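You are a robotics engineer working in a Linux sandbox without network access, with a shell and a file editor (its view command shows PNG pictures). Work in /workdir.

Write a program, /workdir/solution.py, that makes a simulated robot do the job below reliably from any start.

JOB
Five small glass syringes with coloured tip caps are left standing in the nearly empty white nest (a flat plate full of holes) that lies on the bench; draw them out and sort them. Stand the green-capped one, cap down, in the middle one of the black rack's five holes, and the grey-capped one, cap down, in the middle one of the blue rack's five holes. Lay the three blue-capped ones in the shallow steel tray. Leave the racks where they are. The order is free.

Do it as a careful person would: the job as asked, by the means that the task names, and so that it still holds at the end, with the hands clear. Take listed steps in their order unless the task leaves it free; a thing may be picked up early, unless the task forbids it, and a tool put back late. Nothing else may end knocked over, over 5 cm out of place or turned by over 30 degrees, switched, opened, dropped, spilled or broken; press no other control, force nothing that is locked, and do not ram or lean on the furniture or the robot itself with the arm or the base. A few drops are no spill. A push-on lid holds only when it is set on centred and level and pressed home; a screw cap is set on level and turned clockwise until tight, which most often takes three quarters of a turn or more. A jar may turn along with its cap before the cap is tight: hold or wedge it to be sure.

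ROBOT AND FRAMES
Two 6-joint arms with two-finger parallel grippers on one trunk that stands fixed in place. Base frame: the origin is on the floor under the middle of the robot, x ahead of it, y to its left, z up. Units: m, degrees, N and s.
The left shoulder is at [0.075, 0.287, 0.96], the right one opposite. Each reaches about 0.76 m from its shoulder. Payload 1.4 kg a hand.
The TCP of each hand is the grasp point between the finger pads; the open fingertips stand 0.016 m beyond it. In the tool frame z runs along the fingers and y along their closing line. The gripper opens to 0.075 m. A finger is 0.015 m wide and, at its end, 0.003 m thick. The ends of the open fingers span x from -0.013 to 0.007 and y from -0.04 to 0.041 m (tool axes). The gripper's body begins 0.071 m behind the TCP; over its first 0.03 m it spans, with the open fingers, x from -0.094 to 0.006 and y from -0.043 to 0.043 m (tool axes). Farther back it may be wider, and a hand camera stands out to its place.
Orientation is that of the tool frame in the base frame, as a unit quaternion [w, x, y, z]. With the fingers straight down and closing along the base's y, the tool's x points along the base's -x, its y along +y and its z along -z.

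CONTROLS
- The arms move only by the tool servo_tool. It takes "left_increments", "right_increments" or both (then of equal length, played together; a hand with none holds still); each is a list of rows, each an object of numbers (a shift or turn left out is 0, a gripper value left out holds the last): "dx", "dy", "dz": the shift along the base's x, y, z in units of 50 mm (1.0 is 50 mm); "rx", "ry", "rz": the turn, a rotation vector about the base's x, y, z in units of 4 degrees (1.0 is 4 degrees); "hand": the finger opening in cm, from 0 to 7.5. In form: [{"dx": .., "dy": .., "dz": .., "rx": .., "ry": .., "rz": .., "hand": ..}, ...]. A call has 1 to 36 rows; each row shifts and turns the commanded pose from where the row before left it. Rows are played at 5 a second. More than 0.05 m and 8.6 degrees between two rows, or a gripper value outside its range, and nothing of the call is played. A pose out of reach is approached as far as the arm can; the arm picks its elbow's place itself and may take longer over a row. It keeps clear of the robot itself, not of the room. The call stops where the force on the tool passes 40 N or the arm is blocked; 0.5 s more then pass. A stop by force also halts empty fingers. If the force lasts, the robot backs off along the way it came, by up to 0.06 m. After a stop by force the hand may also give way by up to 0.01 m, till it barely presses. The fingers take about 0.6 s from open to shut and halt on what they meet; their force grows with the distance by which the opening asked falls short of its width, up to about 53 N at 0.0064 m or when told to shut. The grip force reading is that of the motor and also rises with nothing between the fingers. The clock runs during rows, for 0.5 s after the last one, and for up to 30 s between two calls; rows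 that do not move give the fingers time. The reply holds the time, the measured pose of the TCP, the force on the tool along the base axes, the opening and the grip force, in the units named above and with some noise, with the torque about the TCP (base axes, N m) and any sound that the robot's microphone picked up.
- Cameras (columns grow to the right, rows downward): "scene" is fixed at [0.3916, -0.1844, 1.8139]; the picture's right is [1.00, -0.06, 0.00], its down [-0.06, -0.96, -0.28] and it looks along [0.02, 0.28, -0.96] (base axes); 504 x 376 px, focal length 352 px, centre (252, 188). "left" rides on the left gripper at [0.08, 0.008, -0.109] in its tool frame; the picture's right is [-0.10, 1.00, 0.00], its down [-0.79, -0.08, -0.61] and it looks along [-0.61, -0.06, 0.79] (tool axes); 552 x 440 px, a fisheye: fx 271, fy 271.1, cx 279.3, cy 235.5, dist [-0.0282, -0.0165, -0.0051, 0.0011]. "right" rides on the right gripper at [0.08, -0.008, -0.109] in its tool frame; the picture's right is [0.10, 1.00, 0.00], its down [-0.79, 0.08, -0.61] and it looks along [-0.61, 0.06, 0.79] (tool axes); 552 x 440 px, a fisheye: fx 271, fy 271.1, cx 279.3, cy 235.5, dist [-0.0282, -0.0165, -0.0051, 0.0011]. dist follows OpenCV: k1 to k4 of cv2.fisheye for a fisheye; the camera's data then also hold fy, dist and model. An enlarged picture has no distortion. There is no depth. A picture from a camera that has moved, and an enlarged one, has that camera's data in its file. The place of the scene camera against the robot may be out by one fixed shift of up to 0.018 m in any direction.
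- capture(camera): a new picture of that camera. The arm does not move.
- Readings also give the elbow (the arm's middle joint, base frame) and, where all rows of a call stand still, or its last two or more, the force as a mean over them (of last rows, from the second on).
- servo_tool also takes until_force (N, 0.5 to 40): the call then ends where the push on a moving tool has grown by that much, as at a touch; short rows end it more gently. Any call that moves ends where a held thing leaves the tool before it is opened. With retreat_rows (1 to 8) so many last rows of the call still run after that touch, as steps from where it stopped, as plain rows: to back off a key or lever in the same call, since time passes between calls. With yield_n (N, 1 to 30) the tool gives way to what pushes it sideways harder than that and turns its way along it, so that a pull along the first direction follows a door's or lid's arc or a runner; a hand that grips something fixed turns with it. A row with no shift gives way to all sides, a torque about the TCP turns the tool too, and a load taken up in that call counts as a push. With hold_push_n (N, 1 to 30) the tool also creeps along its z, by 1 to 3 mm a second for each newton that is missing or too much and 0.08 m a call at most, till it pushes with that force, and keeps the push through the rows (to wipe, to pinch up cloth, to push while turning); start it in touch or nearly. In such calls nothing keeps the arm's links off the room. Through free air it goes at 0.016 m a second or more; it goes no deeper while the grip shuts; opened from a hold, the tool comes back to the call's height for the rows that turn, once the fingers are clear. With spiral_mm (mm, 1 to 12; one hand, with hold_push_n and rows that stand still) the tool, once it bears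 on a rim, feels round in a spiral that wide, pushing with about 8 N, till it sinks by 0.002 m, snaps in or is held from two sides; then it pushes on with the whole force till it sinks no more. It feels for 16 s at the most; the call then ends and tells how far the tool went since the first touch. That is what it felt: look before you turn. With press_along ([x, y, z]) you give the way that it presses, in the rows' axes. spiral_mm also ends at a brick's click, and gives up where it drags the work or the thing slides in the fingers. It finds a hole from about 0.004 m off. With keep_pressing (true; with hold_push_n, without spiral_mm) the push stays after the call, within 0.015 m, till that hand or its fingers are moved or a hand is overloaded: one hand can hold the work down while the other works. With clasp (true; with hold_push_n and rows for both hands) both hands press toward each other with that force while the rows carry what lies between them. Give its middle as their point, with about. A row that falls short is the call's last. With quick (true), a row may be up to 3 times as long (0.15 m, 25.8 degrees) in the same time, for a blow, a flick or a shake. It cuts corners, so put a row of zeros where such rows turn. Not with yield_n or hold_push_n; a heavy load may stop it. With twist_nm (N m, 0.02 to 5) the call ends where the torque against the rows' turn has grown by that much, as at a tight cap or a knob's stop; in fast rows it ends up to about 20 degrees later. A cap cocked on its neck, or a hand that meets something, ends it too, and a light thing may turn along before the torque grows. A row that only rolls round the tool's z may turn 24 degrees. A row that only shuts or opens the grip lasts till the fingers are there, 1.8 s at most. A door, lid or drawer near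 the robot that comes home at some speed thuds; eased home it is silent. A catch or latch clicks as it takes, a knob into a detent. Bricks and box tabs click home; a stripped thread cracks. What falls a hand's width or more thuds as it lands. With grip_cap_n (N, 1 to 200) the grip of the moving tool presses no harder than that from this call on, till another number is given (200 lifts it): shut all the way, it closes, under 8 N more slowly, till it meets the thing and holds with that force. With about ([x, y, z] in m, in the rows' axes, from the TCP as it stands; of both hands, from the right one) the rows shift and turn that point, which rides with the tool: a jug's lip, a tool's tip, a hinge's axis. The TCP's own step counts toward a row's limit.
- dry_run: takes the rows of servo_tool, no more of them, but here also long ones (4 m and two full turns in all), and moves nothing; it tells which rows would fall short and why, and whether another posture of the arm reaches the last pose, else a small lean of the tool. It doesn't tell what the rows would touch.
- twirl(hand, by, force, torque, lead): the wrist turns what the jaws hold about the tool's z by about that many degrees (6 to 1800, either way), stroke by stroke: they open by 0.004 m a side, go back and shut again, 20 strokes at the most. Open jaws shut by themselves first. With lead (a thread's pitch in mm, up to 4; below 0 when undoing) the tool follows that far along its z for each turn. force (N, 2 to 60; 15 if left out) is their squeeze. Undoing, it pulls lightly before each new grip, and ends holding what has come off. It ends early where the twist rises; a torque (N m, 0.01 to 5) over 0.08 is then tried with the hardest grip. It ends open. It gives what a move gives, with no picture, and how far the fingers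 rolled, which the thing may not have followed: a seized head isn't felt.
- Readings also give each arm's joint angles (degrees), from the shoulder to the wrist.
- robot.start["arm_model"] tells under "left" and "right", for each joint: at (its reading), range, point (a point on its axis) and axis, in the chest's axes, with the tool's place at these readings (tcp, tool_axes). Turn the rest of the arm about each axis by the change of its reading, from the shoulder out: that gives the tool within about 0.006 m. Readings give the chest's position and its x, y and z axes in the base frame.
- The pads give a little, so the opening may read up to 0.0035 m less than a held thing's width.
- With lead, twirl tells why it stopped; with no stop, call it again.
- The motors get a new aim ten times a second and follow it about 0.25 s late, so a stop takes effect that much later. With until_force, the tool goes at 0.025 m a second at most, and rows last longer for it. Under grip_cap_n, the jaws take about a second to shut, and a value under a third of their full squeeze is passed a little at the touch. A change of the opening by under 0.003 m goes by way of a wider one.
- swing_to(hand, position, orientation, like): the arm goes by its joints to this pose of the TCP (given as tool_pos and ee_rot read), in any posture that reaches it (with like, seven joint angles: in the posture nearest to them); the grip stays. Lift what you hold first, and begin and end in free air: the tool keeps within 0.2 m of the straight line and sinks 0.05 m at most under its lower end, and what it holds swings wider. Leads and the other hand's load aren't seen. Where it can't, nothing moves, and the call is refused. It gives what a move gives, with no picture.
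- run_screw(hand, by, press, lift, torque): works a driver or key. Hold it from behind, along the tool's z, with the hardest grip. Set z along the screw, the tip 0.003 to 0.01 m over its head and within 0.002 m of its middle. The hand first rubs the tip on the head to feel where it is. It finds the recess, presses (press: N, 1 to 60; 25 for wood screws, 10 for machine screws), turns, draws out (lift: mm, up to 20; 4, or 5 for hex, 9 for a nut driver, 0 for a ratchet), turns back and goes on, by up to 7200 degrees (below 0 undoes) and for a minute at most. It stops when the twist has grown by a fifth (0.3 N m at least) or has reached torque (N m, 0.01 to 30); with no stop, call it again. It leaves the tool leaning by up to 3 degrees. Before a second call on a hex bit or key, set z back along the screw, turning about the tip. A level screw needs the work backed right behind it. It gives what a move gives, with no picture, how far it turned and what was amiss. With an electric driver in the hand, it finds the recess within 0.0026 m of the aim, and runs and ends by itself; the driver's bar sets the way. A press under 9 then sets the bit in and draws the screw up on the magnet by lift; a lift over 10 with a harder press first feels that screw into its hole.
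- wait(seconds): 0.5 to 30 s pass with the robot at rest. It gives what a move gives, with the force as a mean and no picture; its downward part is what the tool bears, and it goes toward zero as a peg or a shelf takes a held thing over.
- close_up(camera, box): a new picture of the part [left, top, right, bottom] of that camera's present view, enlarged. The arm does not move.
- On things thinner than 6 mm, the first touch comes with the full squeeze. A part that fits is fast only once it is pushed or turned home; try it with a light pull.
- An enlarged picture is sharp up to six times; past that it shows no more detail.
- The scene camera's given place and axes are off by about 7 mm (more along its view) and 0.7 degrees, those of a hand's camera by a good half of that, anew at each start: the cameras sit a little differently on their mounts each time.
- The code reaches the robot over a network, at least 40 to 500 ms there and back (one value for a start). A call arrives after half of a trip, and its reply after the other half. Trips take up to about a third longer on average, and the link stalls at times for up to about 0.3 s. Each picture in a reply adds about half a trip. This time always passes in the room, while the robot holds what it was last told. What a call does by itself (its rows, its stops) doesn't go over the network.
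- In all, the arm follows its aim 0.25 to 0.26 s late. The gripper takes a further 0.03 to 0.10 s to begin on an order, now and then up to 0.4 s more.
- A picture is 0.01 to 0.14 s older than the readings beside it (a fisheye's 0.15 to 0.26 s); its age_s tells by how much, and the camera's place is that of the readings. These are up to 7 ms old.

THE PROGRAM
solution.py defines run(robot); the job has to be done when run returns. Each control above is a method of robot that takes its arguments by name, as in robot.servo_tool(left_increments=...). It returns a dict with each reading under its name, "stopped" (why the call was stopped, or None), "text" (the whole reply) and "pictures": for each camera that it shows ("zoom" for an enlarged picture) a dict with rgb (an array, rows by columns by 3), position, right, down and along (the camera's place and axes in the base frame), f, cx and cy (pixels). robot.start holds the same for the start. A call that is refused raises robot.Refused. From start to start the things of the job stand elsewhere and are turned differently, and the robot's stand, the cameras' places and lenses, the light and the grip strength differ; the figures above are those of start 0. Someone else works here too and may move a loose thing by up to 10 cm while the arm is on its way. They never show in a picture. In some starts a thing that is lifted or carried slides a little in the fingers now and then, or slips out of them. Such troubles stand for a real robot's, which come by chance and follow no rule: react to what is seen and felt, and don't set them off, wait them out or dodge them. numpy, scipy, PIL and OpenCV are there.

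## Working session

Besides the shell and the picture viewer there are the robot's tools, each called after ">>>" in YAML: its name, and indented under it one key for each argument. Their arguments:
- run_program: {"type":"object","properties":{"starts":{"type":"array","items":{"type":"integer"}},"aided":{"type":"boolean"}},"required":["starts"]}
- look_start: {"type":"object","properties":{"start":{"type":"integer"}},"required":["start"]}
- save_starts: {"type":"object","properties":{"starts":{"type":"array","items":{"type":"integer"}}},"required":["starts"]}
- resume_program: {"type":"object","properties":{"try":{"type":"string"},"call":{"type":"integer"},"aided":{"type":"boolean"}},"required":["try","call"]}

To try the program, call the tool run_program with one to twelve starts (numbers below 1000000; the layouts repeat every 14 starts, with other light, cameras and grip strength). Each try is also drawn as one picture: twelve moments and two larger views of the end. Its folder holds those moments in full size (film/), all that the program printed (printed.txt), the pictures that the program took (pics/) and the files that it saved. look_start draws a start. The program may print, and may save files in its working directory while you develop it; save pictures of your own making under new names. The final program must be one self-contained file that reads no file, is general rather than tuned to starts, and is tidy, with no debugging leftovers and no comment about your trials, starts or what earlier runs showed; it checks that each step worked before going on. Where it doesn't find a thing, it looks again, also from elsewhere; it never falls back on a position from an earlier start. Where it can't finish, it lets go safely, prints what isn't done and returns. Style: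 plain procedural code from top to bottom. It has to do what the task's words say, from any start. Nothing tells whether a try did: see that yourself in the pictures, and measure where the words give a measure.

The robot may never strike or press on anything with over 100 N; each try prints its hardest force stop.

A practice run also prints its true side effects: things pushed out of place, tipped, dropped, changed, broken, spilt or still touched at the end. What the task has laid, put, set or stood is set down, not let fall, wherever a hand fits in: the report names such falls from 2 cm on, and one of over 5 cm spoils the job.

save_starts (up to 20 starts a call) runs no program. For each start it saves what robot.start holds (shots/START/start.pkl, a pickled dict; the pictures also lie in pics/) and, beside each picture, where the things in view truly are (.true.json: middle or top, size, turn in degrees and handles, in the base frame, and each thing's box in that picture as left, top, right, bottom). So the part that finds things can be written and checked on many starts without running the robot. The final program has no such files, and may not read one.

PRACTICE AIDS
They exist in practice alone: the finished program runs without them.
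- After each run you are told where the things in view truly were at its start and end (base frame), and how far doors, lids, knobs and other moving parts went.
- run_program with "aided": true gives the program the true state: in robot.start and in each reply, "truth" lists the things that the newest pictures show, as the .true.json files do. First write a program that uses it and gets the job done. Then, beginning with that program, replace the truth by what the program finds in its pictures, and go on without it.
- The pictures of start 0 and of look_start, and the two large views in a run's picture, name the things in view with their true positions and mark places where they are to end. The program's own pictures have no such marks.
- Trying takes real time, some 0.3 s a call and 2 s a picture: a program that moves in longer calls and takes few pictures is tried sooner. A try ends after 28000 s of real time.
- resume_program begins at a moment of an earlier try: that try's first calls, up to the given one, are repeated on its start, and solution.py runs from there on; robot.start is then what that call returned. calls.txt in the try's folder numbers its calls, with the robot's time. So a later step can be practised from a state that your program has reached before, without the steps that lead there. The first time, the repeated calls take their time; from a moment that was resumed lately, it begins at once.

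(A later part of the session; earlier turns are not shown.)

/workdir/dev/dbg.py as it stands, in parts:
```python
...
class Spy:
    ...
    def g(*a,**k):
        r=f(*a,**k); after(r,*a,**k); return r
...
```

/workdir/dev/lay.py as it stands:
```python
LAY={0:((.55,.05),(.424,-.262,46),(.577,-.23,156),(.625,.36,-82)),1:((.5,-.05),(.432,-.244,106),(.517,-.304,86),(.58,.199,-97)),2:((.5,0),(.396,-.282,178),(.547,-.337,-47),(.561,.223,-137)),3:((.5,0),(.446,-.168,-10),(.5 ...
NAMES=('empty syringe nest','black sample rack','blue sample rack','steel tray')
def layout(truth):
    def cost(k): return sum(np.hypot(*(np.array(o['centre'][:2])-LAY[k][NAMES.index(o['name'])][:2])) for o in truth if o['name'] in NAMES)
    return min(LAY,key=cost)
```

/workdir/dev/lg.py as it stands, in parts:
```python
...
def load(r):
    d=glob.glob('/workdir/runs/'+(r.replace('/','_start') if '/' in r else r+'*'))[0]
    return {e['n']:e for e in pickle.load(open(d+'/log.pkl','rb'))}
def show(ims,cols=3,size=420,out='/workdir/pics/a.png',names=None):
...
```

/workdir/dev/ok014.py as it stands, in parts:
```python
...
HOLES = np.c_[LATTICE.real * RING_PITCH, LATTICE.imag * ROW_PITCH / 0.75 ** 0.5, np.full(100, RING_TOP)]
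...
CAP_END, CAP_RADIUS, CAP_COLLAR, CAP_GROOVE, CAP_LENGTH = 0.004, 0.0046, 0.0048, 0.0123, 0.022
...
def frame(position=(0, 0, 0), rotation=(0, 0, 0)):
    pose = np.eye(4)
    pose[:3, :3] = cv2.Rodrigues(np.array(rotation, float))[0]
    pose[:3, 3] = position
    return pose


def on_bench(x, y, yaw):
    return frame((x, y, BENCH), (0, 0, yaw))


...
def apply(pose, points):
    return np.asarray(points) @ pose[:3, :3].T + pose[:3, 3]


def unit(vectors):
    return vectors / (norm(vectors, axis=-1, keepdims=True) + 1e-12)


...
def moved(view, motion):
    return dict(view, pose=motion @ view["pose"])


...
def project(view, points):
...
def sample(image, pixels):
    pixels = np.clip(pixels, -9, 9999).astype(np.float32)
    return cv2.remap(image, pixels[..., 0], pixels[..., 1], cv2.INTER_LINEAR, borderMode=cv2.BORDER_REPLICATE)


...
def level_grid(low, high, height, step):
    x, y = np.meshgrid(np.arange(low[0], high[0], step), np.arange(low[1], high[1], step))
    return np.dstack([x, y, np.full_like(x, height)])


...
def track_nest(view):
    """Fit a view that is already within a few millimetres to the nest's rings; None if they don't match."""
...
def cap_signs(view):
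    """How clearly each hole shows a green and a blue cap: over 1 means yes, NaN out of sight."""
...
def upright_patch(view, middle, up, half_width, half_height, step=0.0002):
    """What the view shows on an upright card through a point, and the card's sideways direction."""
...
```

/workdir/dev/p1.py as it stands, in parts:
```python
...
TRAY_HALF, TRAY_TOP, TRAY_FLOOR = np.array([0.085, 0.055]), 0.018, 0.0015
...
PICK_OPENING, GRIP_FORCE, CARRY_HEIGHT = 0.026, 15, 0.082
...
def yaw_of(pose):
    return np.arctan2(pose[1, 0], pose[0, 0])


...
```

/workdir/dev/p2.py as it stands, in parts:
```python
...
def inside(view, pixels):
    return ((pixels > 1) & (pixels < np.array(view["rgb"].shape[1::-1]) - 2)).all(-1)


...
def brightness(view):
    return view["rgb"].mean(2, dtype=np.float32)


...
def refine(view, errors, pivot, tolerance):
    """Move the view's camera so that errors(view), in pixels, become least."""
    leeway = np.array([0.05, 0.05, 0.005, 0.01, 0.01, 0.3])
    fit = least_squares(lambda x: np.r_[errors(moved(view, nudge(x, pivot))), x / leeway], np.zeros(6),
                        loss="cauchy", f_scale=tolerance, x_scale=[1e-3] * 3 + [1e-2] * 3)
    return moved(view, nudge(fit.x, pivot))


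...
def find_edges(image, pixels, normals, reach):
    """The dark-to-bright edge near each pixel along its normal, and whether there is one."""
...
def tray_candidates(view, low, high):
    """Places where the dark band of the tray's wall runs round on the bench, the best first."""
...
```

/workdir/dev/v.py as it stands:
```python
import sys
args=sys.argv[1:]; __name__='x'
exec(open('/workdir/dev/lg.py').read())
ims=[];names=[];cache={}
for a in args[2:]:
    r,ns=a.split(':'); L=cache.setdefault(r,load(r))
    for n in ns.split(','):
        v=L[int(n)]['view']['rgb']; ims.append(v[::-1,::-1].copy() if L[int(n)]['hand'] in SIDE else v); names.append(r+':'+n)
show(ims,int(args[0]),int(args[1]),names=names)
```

View /workdir/pics/a.png

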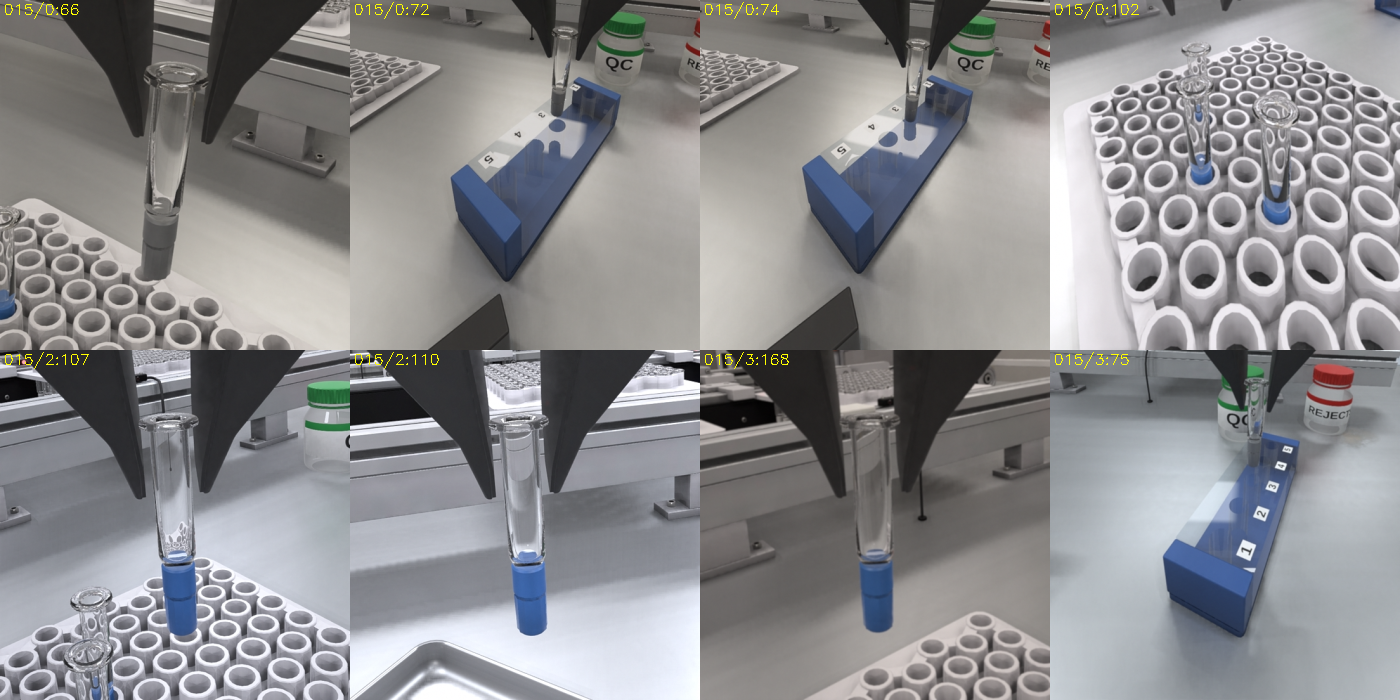

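```bash
cd /workdir; grep -B6 -A1 MOVED runs/015_start{3,5}/trace.txt | cut -d/ -f3- | cut -c10-130; cat > dev/t23.py <<'E'
__name__='x'
exec(open('/workdir/dev/lg.py').read())
e=load('015/0')[102]; v=track_nest(moved(e['view'],inv(e['places']['nest'])))
print(cap_signs(v)['blue'][[63,66,75]])
t=unit((v['pose'][:3,3]-HOLES[66])*(1,1,0)); im=v['rgb'].copy()
for h in (-.004,-.002,0,.002,.004):
    p=project(v,HOLES[66]+t*CAP_RADIUS+(0,0,h)); print(h,v['rgb'][int(p[1]),int(p[0])])
print(np.degrees(np.arctan2((v['pose'][:3,3]-HOLES[66])[2],norm((v['pose'][:3,3]-HOLES[66])[:2]))))
E
python dev/t23.py; python dev/v.py 3 460 015/3:142,145 015/5:153,156 015/8:175 015/7:175
```

```text
-134 208s   held fl [0. 0. 0.] tip [-0.1 -0.   0.1] [0.85, 0.68] [([0.506, 0.042, 0.912], 0, 0.88)]
-135 211s   move l goal [428.8 288.5 940.7] err [-0.3 -0.8  1.4] dq [-0.19, -0.28, 0.02, 0.08, 0.09, 0.11] w 0.0157
-137 211s   held fl [-0. -0. -0.] tip [ 0.1 -0.1 -0.1] [0.81, 0.61] [([0.429, 0.29, 0.917], 1, 0.885)]
-138 216s   move l goal [424.5 321.9 941.9] err [ 0.4  1.  -1.1] dq [0.16, 0.09, 0.13, -0.25, 0.06, -0.25] w 0.0157
-139 218s   move l goal [424.5 321.9 871.9] err [ 1.2 -0.5  2. ] dq [-0.12, 0.23, -0.83, 0.8, 0.06, 0.06] w 0.0157
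-140 222s   move l goal [462.6 324.3 821.1] err [ 0.3  0.7 -0.5] dq [0.13, 0.0, 0.14, -0.29, -0.11, 0.18] w 0.0156
:142 224s MOVED steel tray [0. 3. 0.]
-142 224s GRIP 0.026 0.0265 0.0

-145 198s   held fl [-0.  0. -0.] tip [-1.2 -0.3  0.9] [0.81, 0.74] [([0.505, -0.008, 0.914], 0, 0.882)]
-146 202s   move l goal [375.5 245.5 942.8] err [ 2.  -0.3  4.8] dq [-0.13, -0.21, -0.71, 0.38, 0.23, 0.04] w 0.0154
-148 202s   held fl [ 0. -0.  0.] tip [-1.1 -0.4  1. ] [0.83, 0.71] [([0.386, 0.24, 0.921], 1, 0.888)]
-149 206s   move l goal [398.6 267.5 944.7] err [-1.5  0.7 -4.1] dq [0.17, 0.25, 0.6, -0.34, -0.22, 0.2] w 0.0154
-150 208s   move l goal [398.6 267.5 874.7] err [-0.5 -1.3 -0.1] dq [-0.16, 0.55, -0.75, 0.94, -0.17, 0.14] w 0.0154
-151 211s   move l goal [437.2 263.2 823.6] err [-0.2  0.6  1.5] dq [0.1, -0.45, 0.32, -0.17, 0.02, -0.17] w 0.0153
:153 213s MOVED steel tray [2. 3. 0.]
-153 213s GRIP 0.026 0.0253 0.1
[3.51 0.11 3.56]
-0.004 [151 149 153]
-0.002 [195 191 196]
0 [187 185 190]
0.002 [150 148 151]
0.004 [196 194 202]
40.606791845653746Traceback (most recent call last):
  File "/workdir/dev/v.py", line 8, in <module>
    v=L[int(n)]['view']['rgb']; ims.append(v[::-1,::-1].copy() if L[int(n)]['hand'] in SIDE else v); names.append(r+':'+n)
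      ~^^^^^^^^
KeyError: 142
```

```bash
cd /workdir; python dev/v.py 3 460 015/3:141,144 015/5:152,155 015/8:175 015/7:175
```

```text
(no output)
```

View /workdir/pics/a.png

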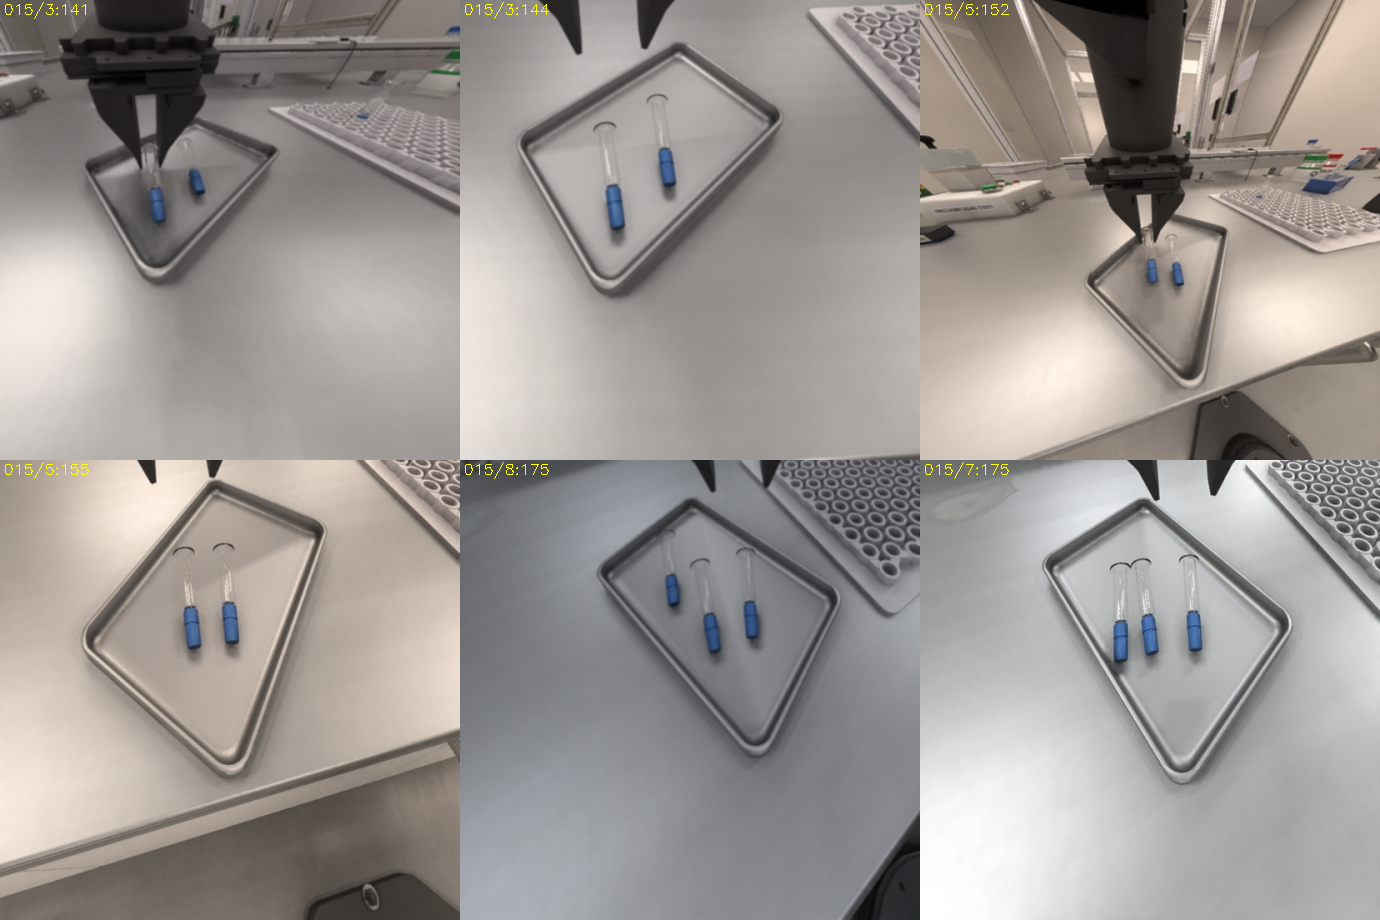

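```bash
cd /workdir; cat >> dev/p2.py <<'E'
def track_tray(view):
    """Fit a view to the upper edges of the tray's walls that face it; None if too little of them matches."""
    image = cv2.GaussianBlur(np.sqrt(brightness(view)), (0, 0), 0.8)
    pivot, points, rises = np.array([0, 0, TRAY_TOP]), [], []
    for outward in np.array([(1, 0, 0), (-1, 0, 0), (0, 1, 0), (0, -1, 0)]):
        along, half = np.cross(outward, (0, 0, 1)), TRAY_HALF @ abs(outward[:2])
        facing = view["pose"][:3, 3] @ outward > half
        edge = (pivot + outward * (half if facing else half - TRAY_WALL)
                + np.outer(np.linspace(-1, 1, 30), along) * (TRAY_HALF @ abs(along[:2]) - 0.012))
        points.append(edge)
        rises.append(unit(np.cross(along, edge - view["pose"][:3, 3])) * (1 if facing else -1))
    points, rises = np.vstack(points), np.vstack(rises)
    for reach in (0.008, 0.005, 0.003, 0.002):
        pixels = project(view, points)
        normals = unit(project(view, points + 0.001 * rises) - pixels)
        reach = max(2.5, reach * view["f"] / norm(view["pose"][:3, 3] - pivot))
        edges, found = find_edges(image, pixels, normals, reach)
        found &= inside(view, pixels)

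        def errors(trial):
            return ((project(trial, points) - edges) * normals).sum(1) * found

        view = refine(view, errors, pivot, max(0.7, reach / 4))
    matched = (found & (abs(errors(view)) < reach / 2)).reshape(4, -1).mean(1)
    view["q"] = matched.round(2)
    return view if matched.mean() > 0.55 and matched.min() > 0.2 else None


E
sed -i 's/^TRAY_HALF, TRAY_TOP, TRAY_FLOOR = .*/TRAY_HALF, TRAY_TOP, TRAY_WALL, TRAY_FLOOR = np.array([0.085, 0.055]), 0.017, 0.003, 0.0015/' dev/p1.py
cat > dev/t24.py <<'E'
__name__='x'
exec(open('/workdir/dev/lg.py').read())
ims=[]
for k in (2,3,4,5,6,7,8):
    L=load('015/%d'%k); ns=sorted(L)
    T=[n for n in ns if L[n]['hand']=='left' and L[n]['arm']['held'] is None and L[n]['view'].get('model')!='fisheye' and norm(L[n]['view']['pose'][:2,3]-LAY[k][3][:2])<.16 and abs(L[n]['view']['pose'][1,3]-LAY[k][3][1])<.08 and L[n]['arm']['opening']==PICK_OPENING and L[n]['view']['pose'][2,3]>.96 and abs(L[n]['view']['pose'][0,2])>0 and L[n]['view']['pose'][1,2]>-.45]
    F=[n for n in ns if L[n]['hand']=='left' and L[n]['arm']['held'] and L[n]['view'].get('model')=='fisheye']
    for n in F[1:]+T[-1:]:
        v=L[n]['view']; c=np.array(LAY[k][3][:2]); sc,g=tray_candidates(v,c-.2,c+.2)[0]
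        f=track_tray(moved(v,inv(g)))
        if f is None: print(k,n,'FAIL'); continue
        P=v['pose']@inv(f['pose']); print(k,n,v.get('model'),'%.2f'%sc,f['q'],'guess',((g[:2,3]-c)*1000).round(),'fit',((P[:3,3]-[*c,.8])*1000).round(1),'yaw %.1f'%((np.degrees(yaw_of(P))-LAY[k][3][2]+90)%180-90))
        if n in T:
            im=v['rgb'].copy(); R=np.array([(x*TRAY_HALF[0],y*TRAY_HALF[1],TRAY_TOP) for x,y in((1,1),(1,-1),(-1,-1),(-1,1))])
            cv2.polylines(im,[np.int32(project(f,R)*16)],True,(255,0,0),1,cv2.LINE_AA,4); ims.append(im[::-1,::-1].copy())
show(ims[:4],2,600)
E
python dev/t24.py
```

```text
2 139 fisheye 0.84 [1.   0.93 0.77 1.  ] guess [-7.  5.] fit [ -2.2   5.2 -16.1] yaw -1.2
2 163 fisheye 0.81 [1.   0.93 0.7  1.  ] guess [-7.  5.] fit [ -2.7   5.5 -16.1] yaw -1.1
2 171 None 0.68 [1.   0.97 0.9  1.  ] guess [-10.   5.] fit [ -2.9   4.4 -17.9] yaw -0.5
3 136 fisheye 0.74 [0.9  0.73 0.57 0.97] guess [-2. -2.] fit [ -9.6 -11.8  -0.8] yaw 0.9
3 170 FAIL
3 178 None 0.72 [0.3  1.   0.27 1.  ] guess [-2.  0.] fit [ -1.2   4.6 -14.9] yaw -3.1
4 147 FAIL
4 175 fisheye 0.67 [0.83 0.47 0.87 0.3 ] guess [-5.  3.] fit [ -0.2  -1.4 -20.2] yaw -0.8
4 183 FAIL
5 147 fisheye 0.81 [0.7  1.   0.63 1.  ] guess [-12.   5.] fit [-10.2   4.9 -11.9] yaw 0.3
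5 175 fisheye 0.83 [0.77 0.97 0.53 1.  ] guess [-10.   8.] fit [ -9.5   7.9 -11.9] yaw 1.4
5 183 None 0.75 [1.   0.97 1.   1.  ] guess [-7.  8.] fit [ -0.4   8.5 -22. ] yaw 0.4
6 141 fisheye 0.80 [1.   0.93 0.87 1.  ] guess [-10.  -2.] fit [ -1.9   1.1 -16. ] yaw -0.2
6 167 fisheye 0.77 [1.   0.93 0.77 1.  ] guess [-10.  -2.] fit [ -2.    0.9 -16. ] yaw -0.3
6 175 None 0.65 [1.   0.47 0.97 0.37] guess [-10.  -5.] fit [ -3.6  -7.1 -18.4] yaw 1.5
7 139 fisheye 0.82 [1.   0.7  0.83 0.87] guess [-12.  -3.] fit [-11.3  -1.8 -12.2] yaw -0.0
7 167 fisheye 0.80 [1.   0.63 0.9  0.87] guess [-15.  -3.] fit [-11.3  -1.6 -12.8] yaw 0.0
7 175 None 0.68 [1.   0.43 0.97 0.33] guess [-12.  -8.] fit [-13.  -10.3  -3.5] yaw -0.4
8 139 fisheye 0.83 [1.   1.   0.83 1.  ] guess [5. 3.] fit [  7.    3.9 -11.9] yaw -0.1
8 167 fisheye 0.81 [1.   0.97 0.8  1.  ] guess [5. 3.] fit [  6.7   3.8 -12.5] yaw -0.1
8 175 FAIL
```

```bash
cd /workdir; cat > dev/t25.py <<'E'
__name__='x'
exec(open('/workdir/dev/lg.py').read())
ims=[]
for k in (2,4,6):
    L=load('015/%d'%k); ns=sorted(L)
    n=[n for n in ns if L[n]['hand']=='left' and L[n]['arm']['held'] and L[n]['view'].get('model')=='fisheye'][1]
    e=L[n]; v=e['view']; h=e['arm']['held']; tool=v['pose']@inv(e['arm']['mount']); c=apply(tool,h['tip']+(h['flange']-h['tip'])*32/63)
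    t=min((o['centre'] for o in e['truth'] if 'capped' in o['name']),key=lambda p:norm(p-c)); print(k,(t-c)*1000,[o.get('size') for o in e['truth'] if 'tray' in o['name']])
    v=moved(moved(v,frame(t-c)),inv(on_bench(*LAY[k][3][:2],np.radians(LAY[k][3][2]))))
    g=level_grid((-.1,-.07),(.1,.07),.018,.00025); im=sample(v['rgb'],project(v,g)).copy()
    cv2.rectangle(im,(60,60),(740,500),(255,0,0),1); ims.append(im); print(v['pose'][:3,3])
show(ims,2,700)
E
python dev/t25.py; python -c "
import cv2;i=cv2.imread('/workdir/pics/a.png');cv2.imwrite('/workdir/pics/a.png',cv2.vconcat([i[:490],i[700:1190]]))"
```

```text
2 [ 5.99 -2.98  0.63] [[0.17, 0.11, 0.018]]
[ 0.1  -0.14  0.18]
4 [ 0.32 -1.52  1.55] [[0.17, 0.11, 0.018]]
[-0.15  0.07  0.18]
6 [5.21 1.41 1.7 ] [[0.17, 0.11, 0.018]]
[-0.11  0.13  0.18]
```

View /workdir/pics/a.png

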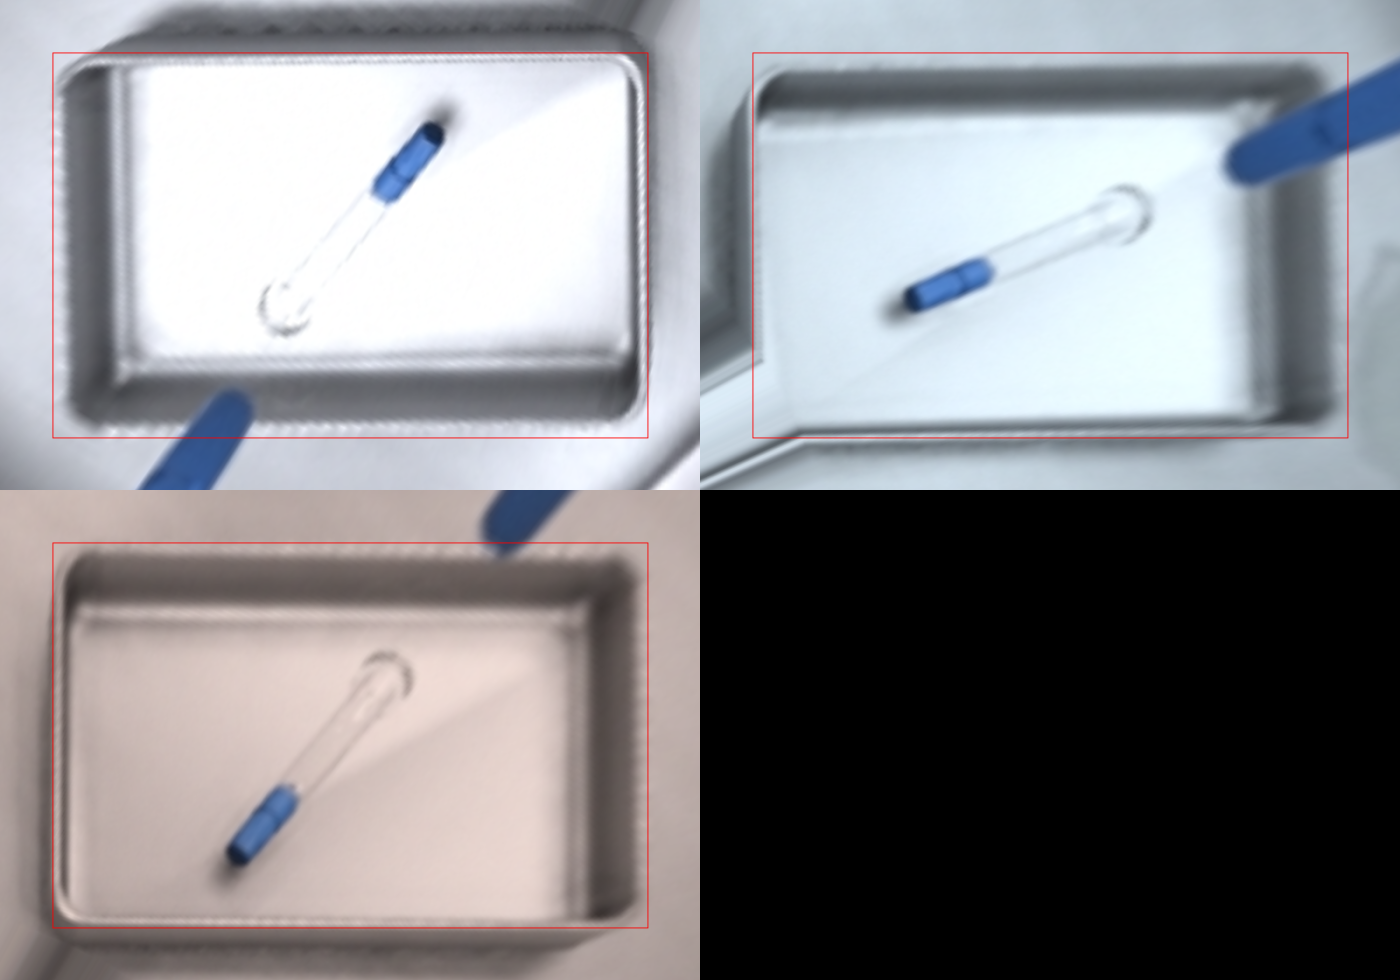

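```bash
cd /workdir; python - <<'E'
s=open('dev/p2.py').read()
s=s[:s.index('def track_tray')]
open('dev/p2.py','w').write(s)
s=open('dev/p1.py').read()
s=s.replace('TRAY_HALF, TRAY_TOP, TRAY_WALL, TRAY_FLOOR = np.array([0.085, 0.055]), 0.017, 0.003, 0.0015','TRAY_HALF, TRAY_TOP, TRAY_WALL, TRAY_FLOOR = np.array([0.085, 0.055]), 0.018, 0.005, 0.0015')
open('dev/p1.py','w').write(s)
E
cat > dev/t26.py <<'E'
__name__='x'
exec(open('/workdir/dev/lg.py').read())
D=[]
for r in ['014/1']+['015/%d'%k for k in (0,2,3,4,5,6,7,8)]:
    L=load(r); ns=sorted(L); last=None
    for i,n in enumerate(ns):
        e=L[n]; h=e['arm']['held']
        if not h: last=e; ref=None; continue
        if ref is None: ref=upright_patch(dict(last['view'],pose=e['arm']['mount']),h['gripped'],h['up'],.014,.02)[0]
        if e['view'].get('model')=='fisheye' or e['arm']['opening']>0 or i and L[ns[i-1]]['view'].get('model')=='fisheye' and e['hand']=='right': continue
        D.append((r,n,ref,upright_patch(dict(e['view'],pose=e['arm']['mount']),h['gripped'],h['up'],.014,.02)[0]))
pickle.dump(D,open('dev/fl.pkl','wb')); print(len(D))
sel=D[::12][:16]
cv2.imwrite('pics/a.png',np.uint8(np.vstack([np.hstack([np.hstack(d[2:]) for d in sel[i:i+4]]) for i in range(0,16,4)])[::-1]))
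E
python dev/t26.py
```

```text
213
```

View /workdir/pics/a.png

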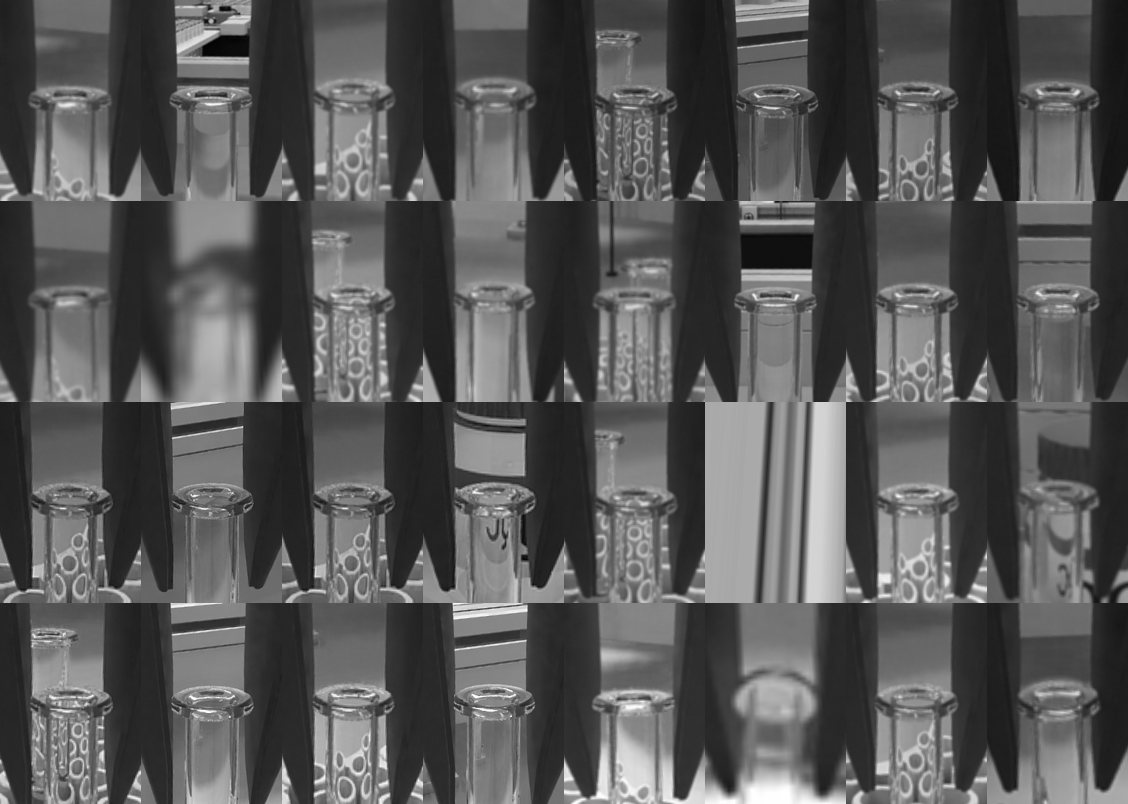

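```bash
cd /workdir; cat > dev/t27.py <<'E'
import pickle,cv2,numpy as np
D=pickle.load(open('/workdir/dev/fl.pkl','rb'))
D=[d for d in D if cv2.Laplacian(d[3][80:120,30:110],cv2.CV_32F).std()>2.0]; print(len(D))
def hp(p,s,log,b=1):
    p=np.log(p+15) if log else p
    return cv2.GaussianBlur(p,(0,0),b)-cv2.GaussianBlur(p,(0,0),sigmaX=b,sigmaY=s)
for name,f,w,h in [('raw',lambda p:p,40,20)]+[((s,log,b,w,h),(lambda p,s=s,log=log,b=b:hp(p,s,log,b)),w,h) for s,b in ((3,1),(5,1.5),(10,1.5)) for log in (0,1) for w,h in((45,20),(45,12))]:
    T=[];F=[]
    for r,n,a,b in D:
        s=cv2.matchTemplate(f(b)[:,10:-10],f(a)[100-h:101+h,70-w:71+w],cv2.TM_CCOEFF_NORMED); c=s.shape[0]//2
        T.append(s[c-5:c+6].max()); F.append(max(s[:c-12].max(),s[c+13:].max()))
    T,F=np.array(T),np.array(F); i=(T-F).argmin()
    print(name,'true',np.percentile(T,[0,3,50]).round(2),'false',np.percentile(F,[50,97,100]).round(2),'margin',np.percentile(T-F,[0,3,50]).round(2),D[i][:2])
E
python dev/t27.py
```

```text
211
raw true [0.16 0.49 0.76] false [0.49 0.59 0.64] margin [-0.17 -0.03  0.27] ('015/7', 172)
(3, 0, 1, 45, 20) true [0.11 0.15 0.63] false [0.29 0.4  0.45] margin [-0.25 -0.12  0.31] ('015/2', 168)
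(3, 0, 1, 45, 12) true [0.12 0.26 0.66] false [0.35 0.47 0.52] margin [-0.25 -0.15  0.29] ('014/1', 144)
(3, 1, 1, 45, 20) true [0.09 0.14 0.69] false [0.29 0.39 0.44] margin [-0.28 -0.12  0.39] ('015/2', 168)
(3, 1, 1, 45, 12) true [0.12 0.25 0.74] false [0.34 0.46 0.5 ] margin [-0.28 -0.16  0.37] ('015/2', 168)
(5, 0, 1.5, 45, 20) true [0.11 0.22 0.67] false [0.33 0.44 0.5 ] margin [-0.25 -0.14  0.33] ('015/3', 141)
(5, 0, 1.5, 45, 12) true [0.12 0.29 0.71] false [0.41 0.52 0.58] margin [-0.27 -0.14  0.28] ('014/1', 144)
(5, 1, 1.5, 45, 20) true [0.13 0.23 0.74] false [0.32 0.44 0.47] margin [-0.25 -0.1   0.39] ('014/1', 117)
(5, 1, 1.5, 45, 12) true [0.13 0.33 0.79] false [0.4  0.49 0.58] margin [-0.22 -0.13  0.38] ('014/1', 144)
(10, 0, 1.5, 45, 20) true [0.05 0.25 0.71] false [0.34 0.49 0.54] margin [-0.23 -0.07  0.36] ('015/2', 114)
(10, 0, 1.5, 45, 12) true [0.09 0.35 0.76] false [0.42 0.54 0.64] margin [-0.3  -0.13  0.35] ('015/2', 114)
(10, 1, 1.5, 45, 20) true [0.05 0.26 0.77] false [0.34 0.49 0.54] margin [-0.26 -0.03  0.42] ('015/2', 114)
(10, 1, 1.5, 45, 12) true [0.09 0.36 0.82] false [0.42 0.53 0.61] margin [-0.31 -0.11  0.41] ('015/2', 114)
```

```bash
cd /workdir; sed -i "s/        D.append((r,n,ref/        if (e['view']['pose']@inv(e['arm']['mount']))[2,3]<.85: continue\n        D.append((r,n,ref/" dev/t26.py; python dev/t26.py; sed -i 's/^D=\[d for.*//' dev/t27.py; python dev/t27.py | grep -E "raw|, 1, 1"
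```

```text
189
raw true [0.16 0.58 0.77] false [0.48 0.57 0.64] margin [-0.09  0.06  0.28] ('015/2', 110)
(3, 1, 1, 45, 20) true [0.12 0.33 0.73] false [0.29 0.39 0.44] margin [-0.01  0.07  0.4 ] ('015/3', 30)
(3, 1, 1, 45, 12) true [0.12 0.41 0.75] false [0.33 0.46 0.49] margin [-0.03  0.12  0.39] ('015/3', 30)
(5, 1, 1.5, 45, 20) true [0.13 0.43 0.76] false [0.32 0.42 0.47] margin [-0.03  0.06  0.42] ('015/3', 30)
(5, 1, 1.5, 45, 12) true [0.13 0.46 0.8 ] false [0.4  0.47 0.53] margin [-0.04  0.06  0.38] ('015/3', 30)
(10, 1, 1.5, 45, 20) true [0.05 0.54 0.78] false [0.35 0.48 0.51] margin [-0.02  0.08  0.43] ('015/3', 30)
(10, 1, 1.5, 45, 12) true [0.09 0.57 0.84] false [0.42 0.53 0.56] margin [-0.05  0.06  0.43] ('015/3', 30)
```

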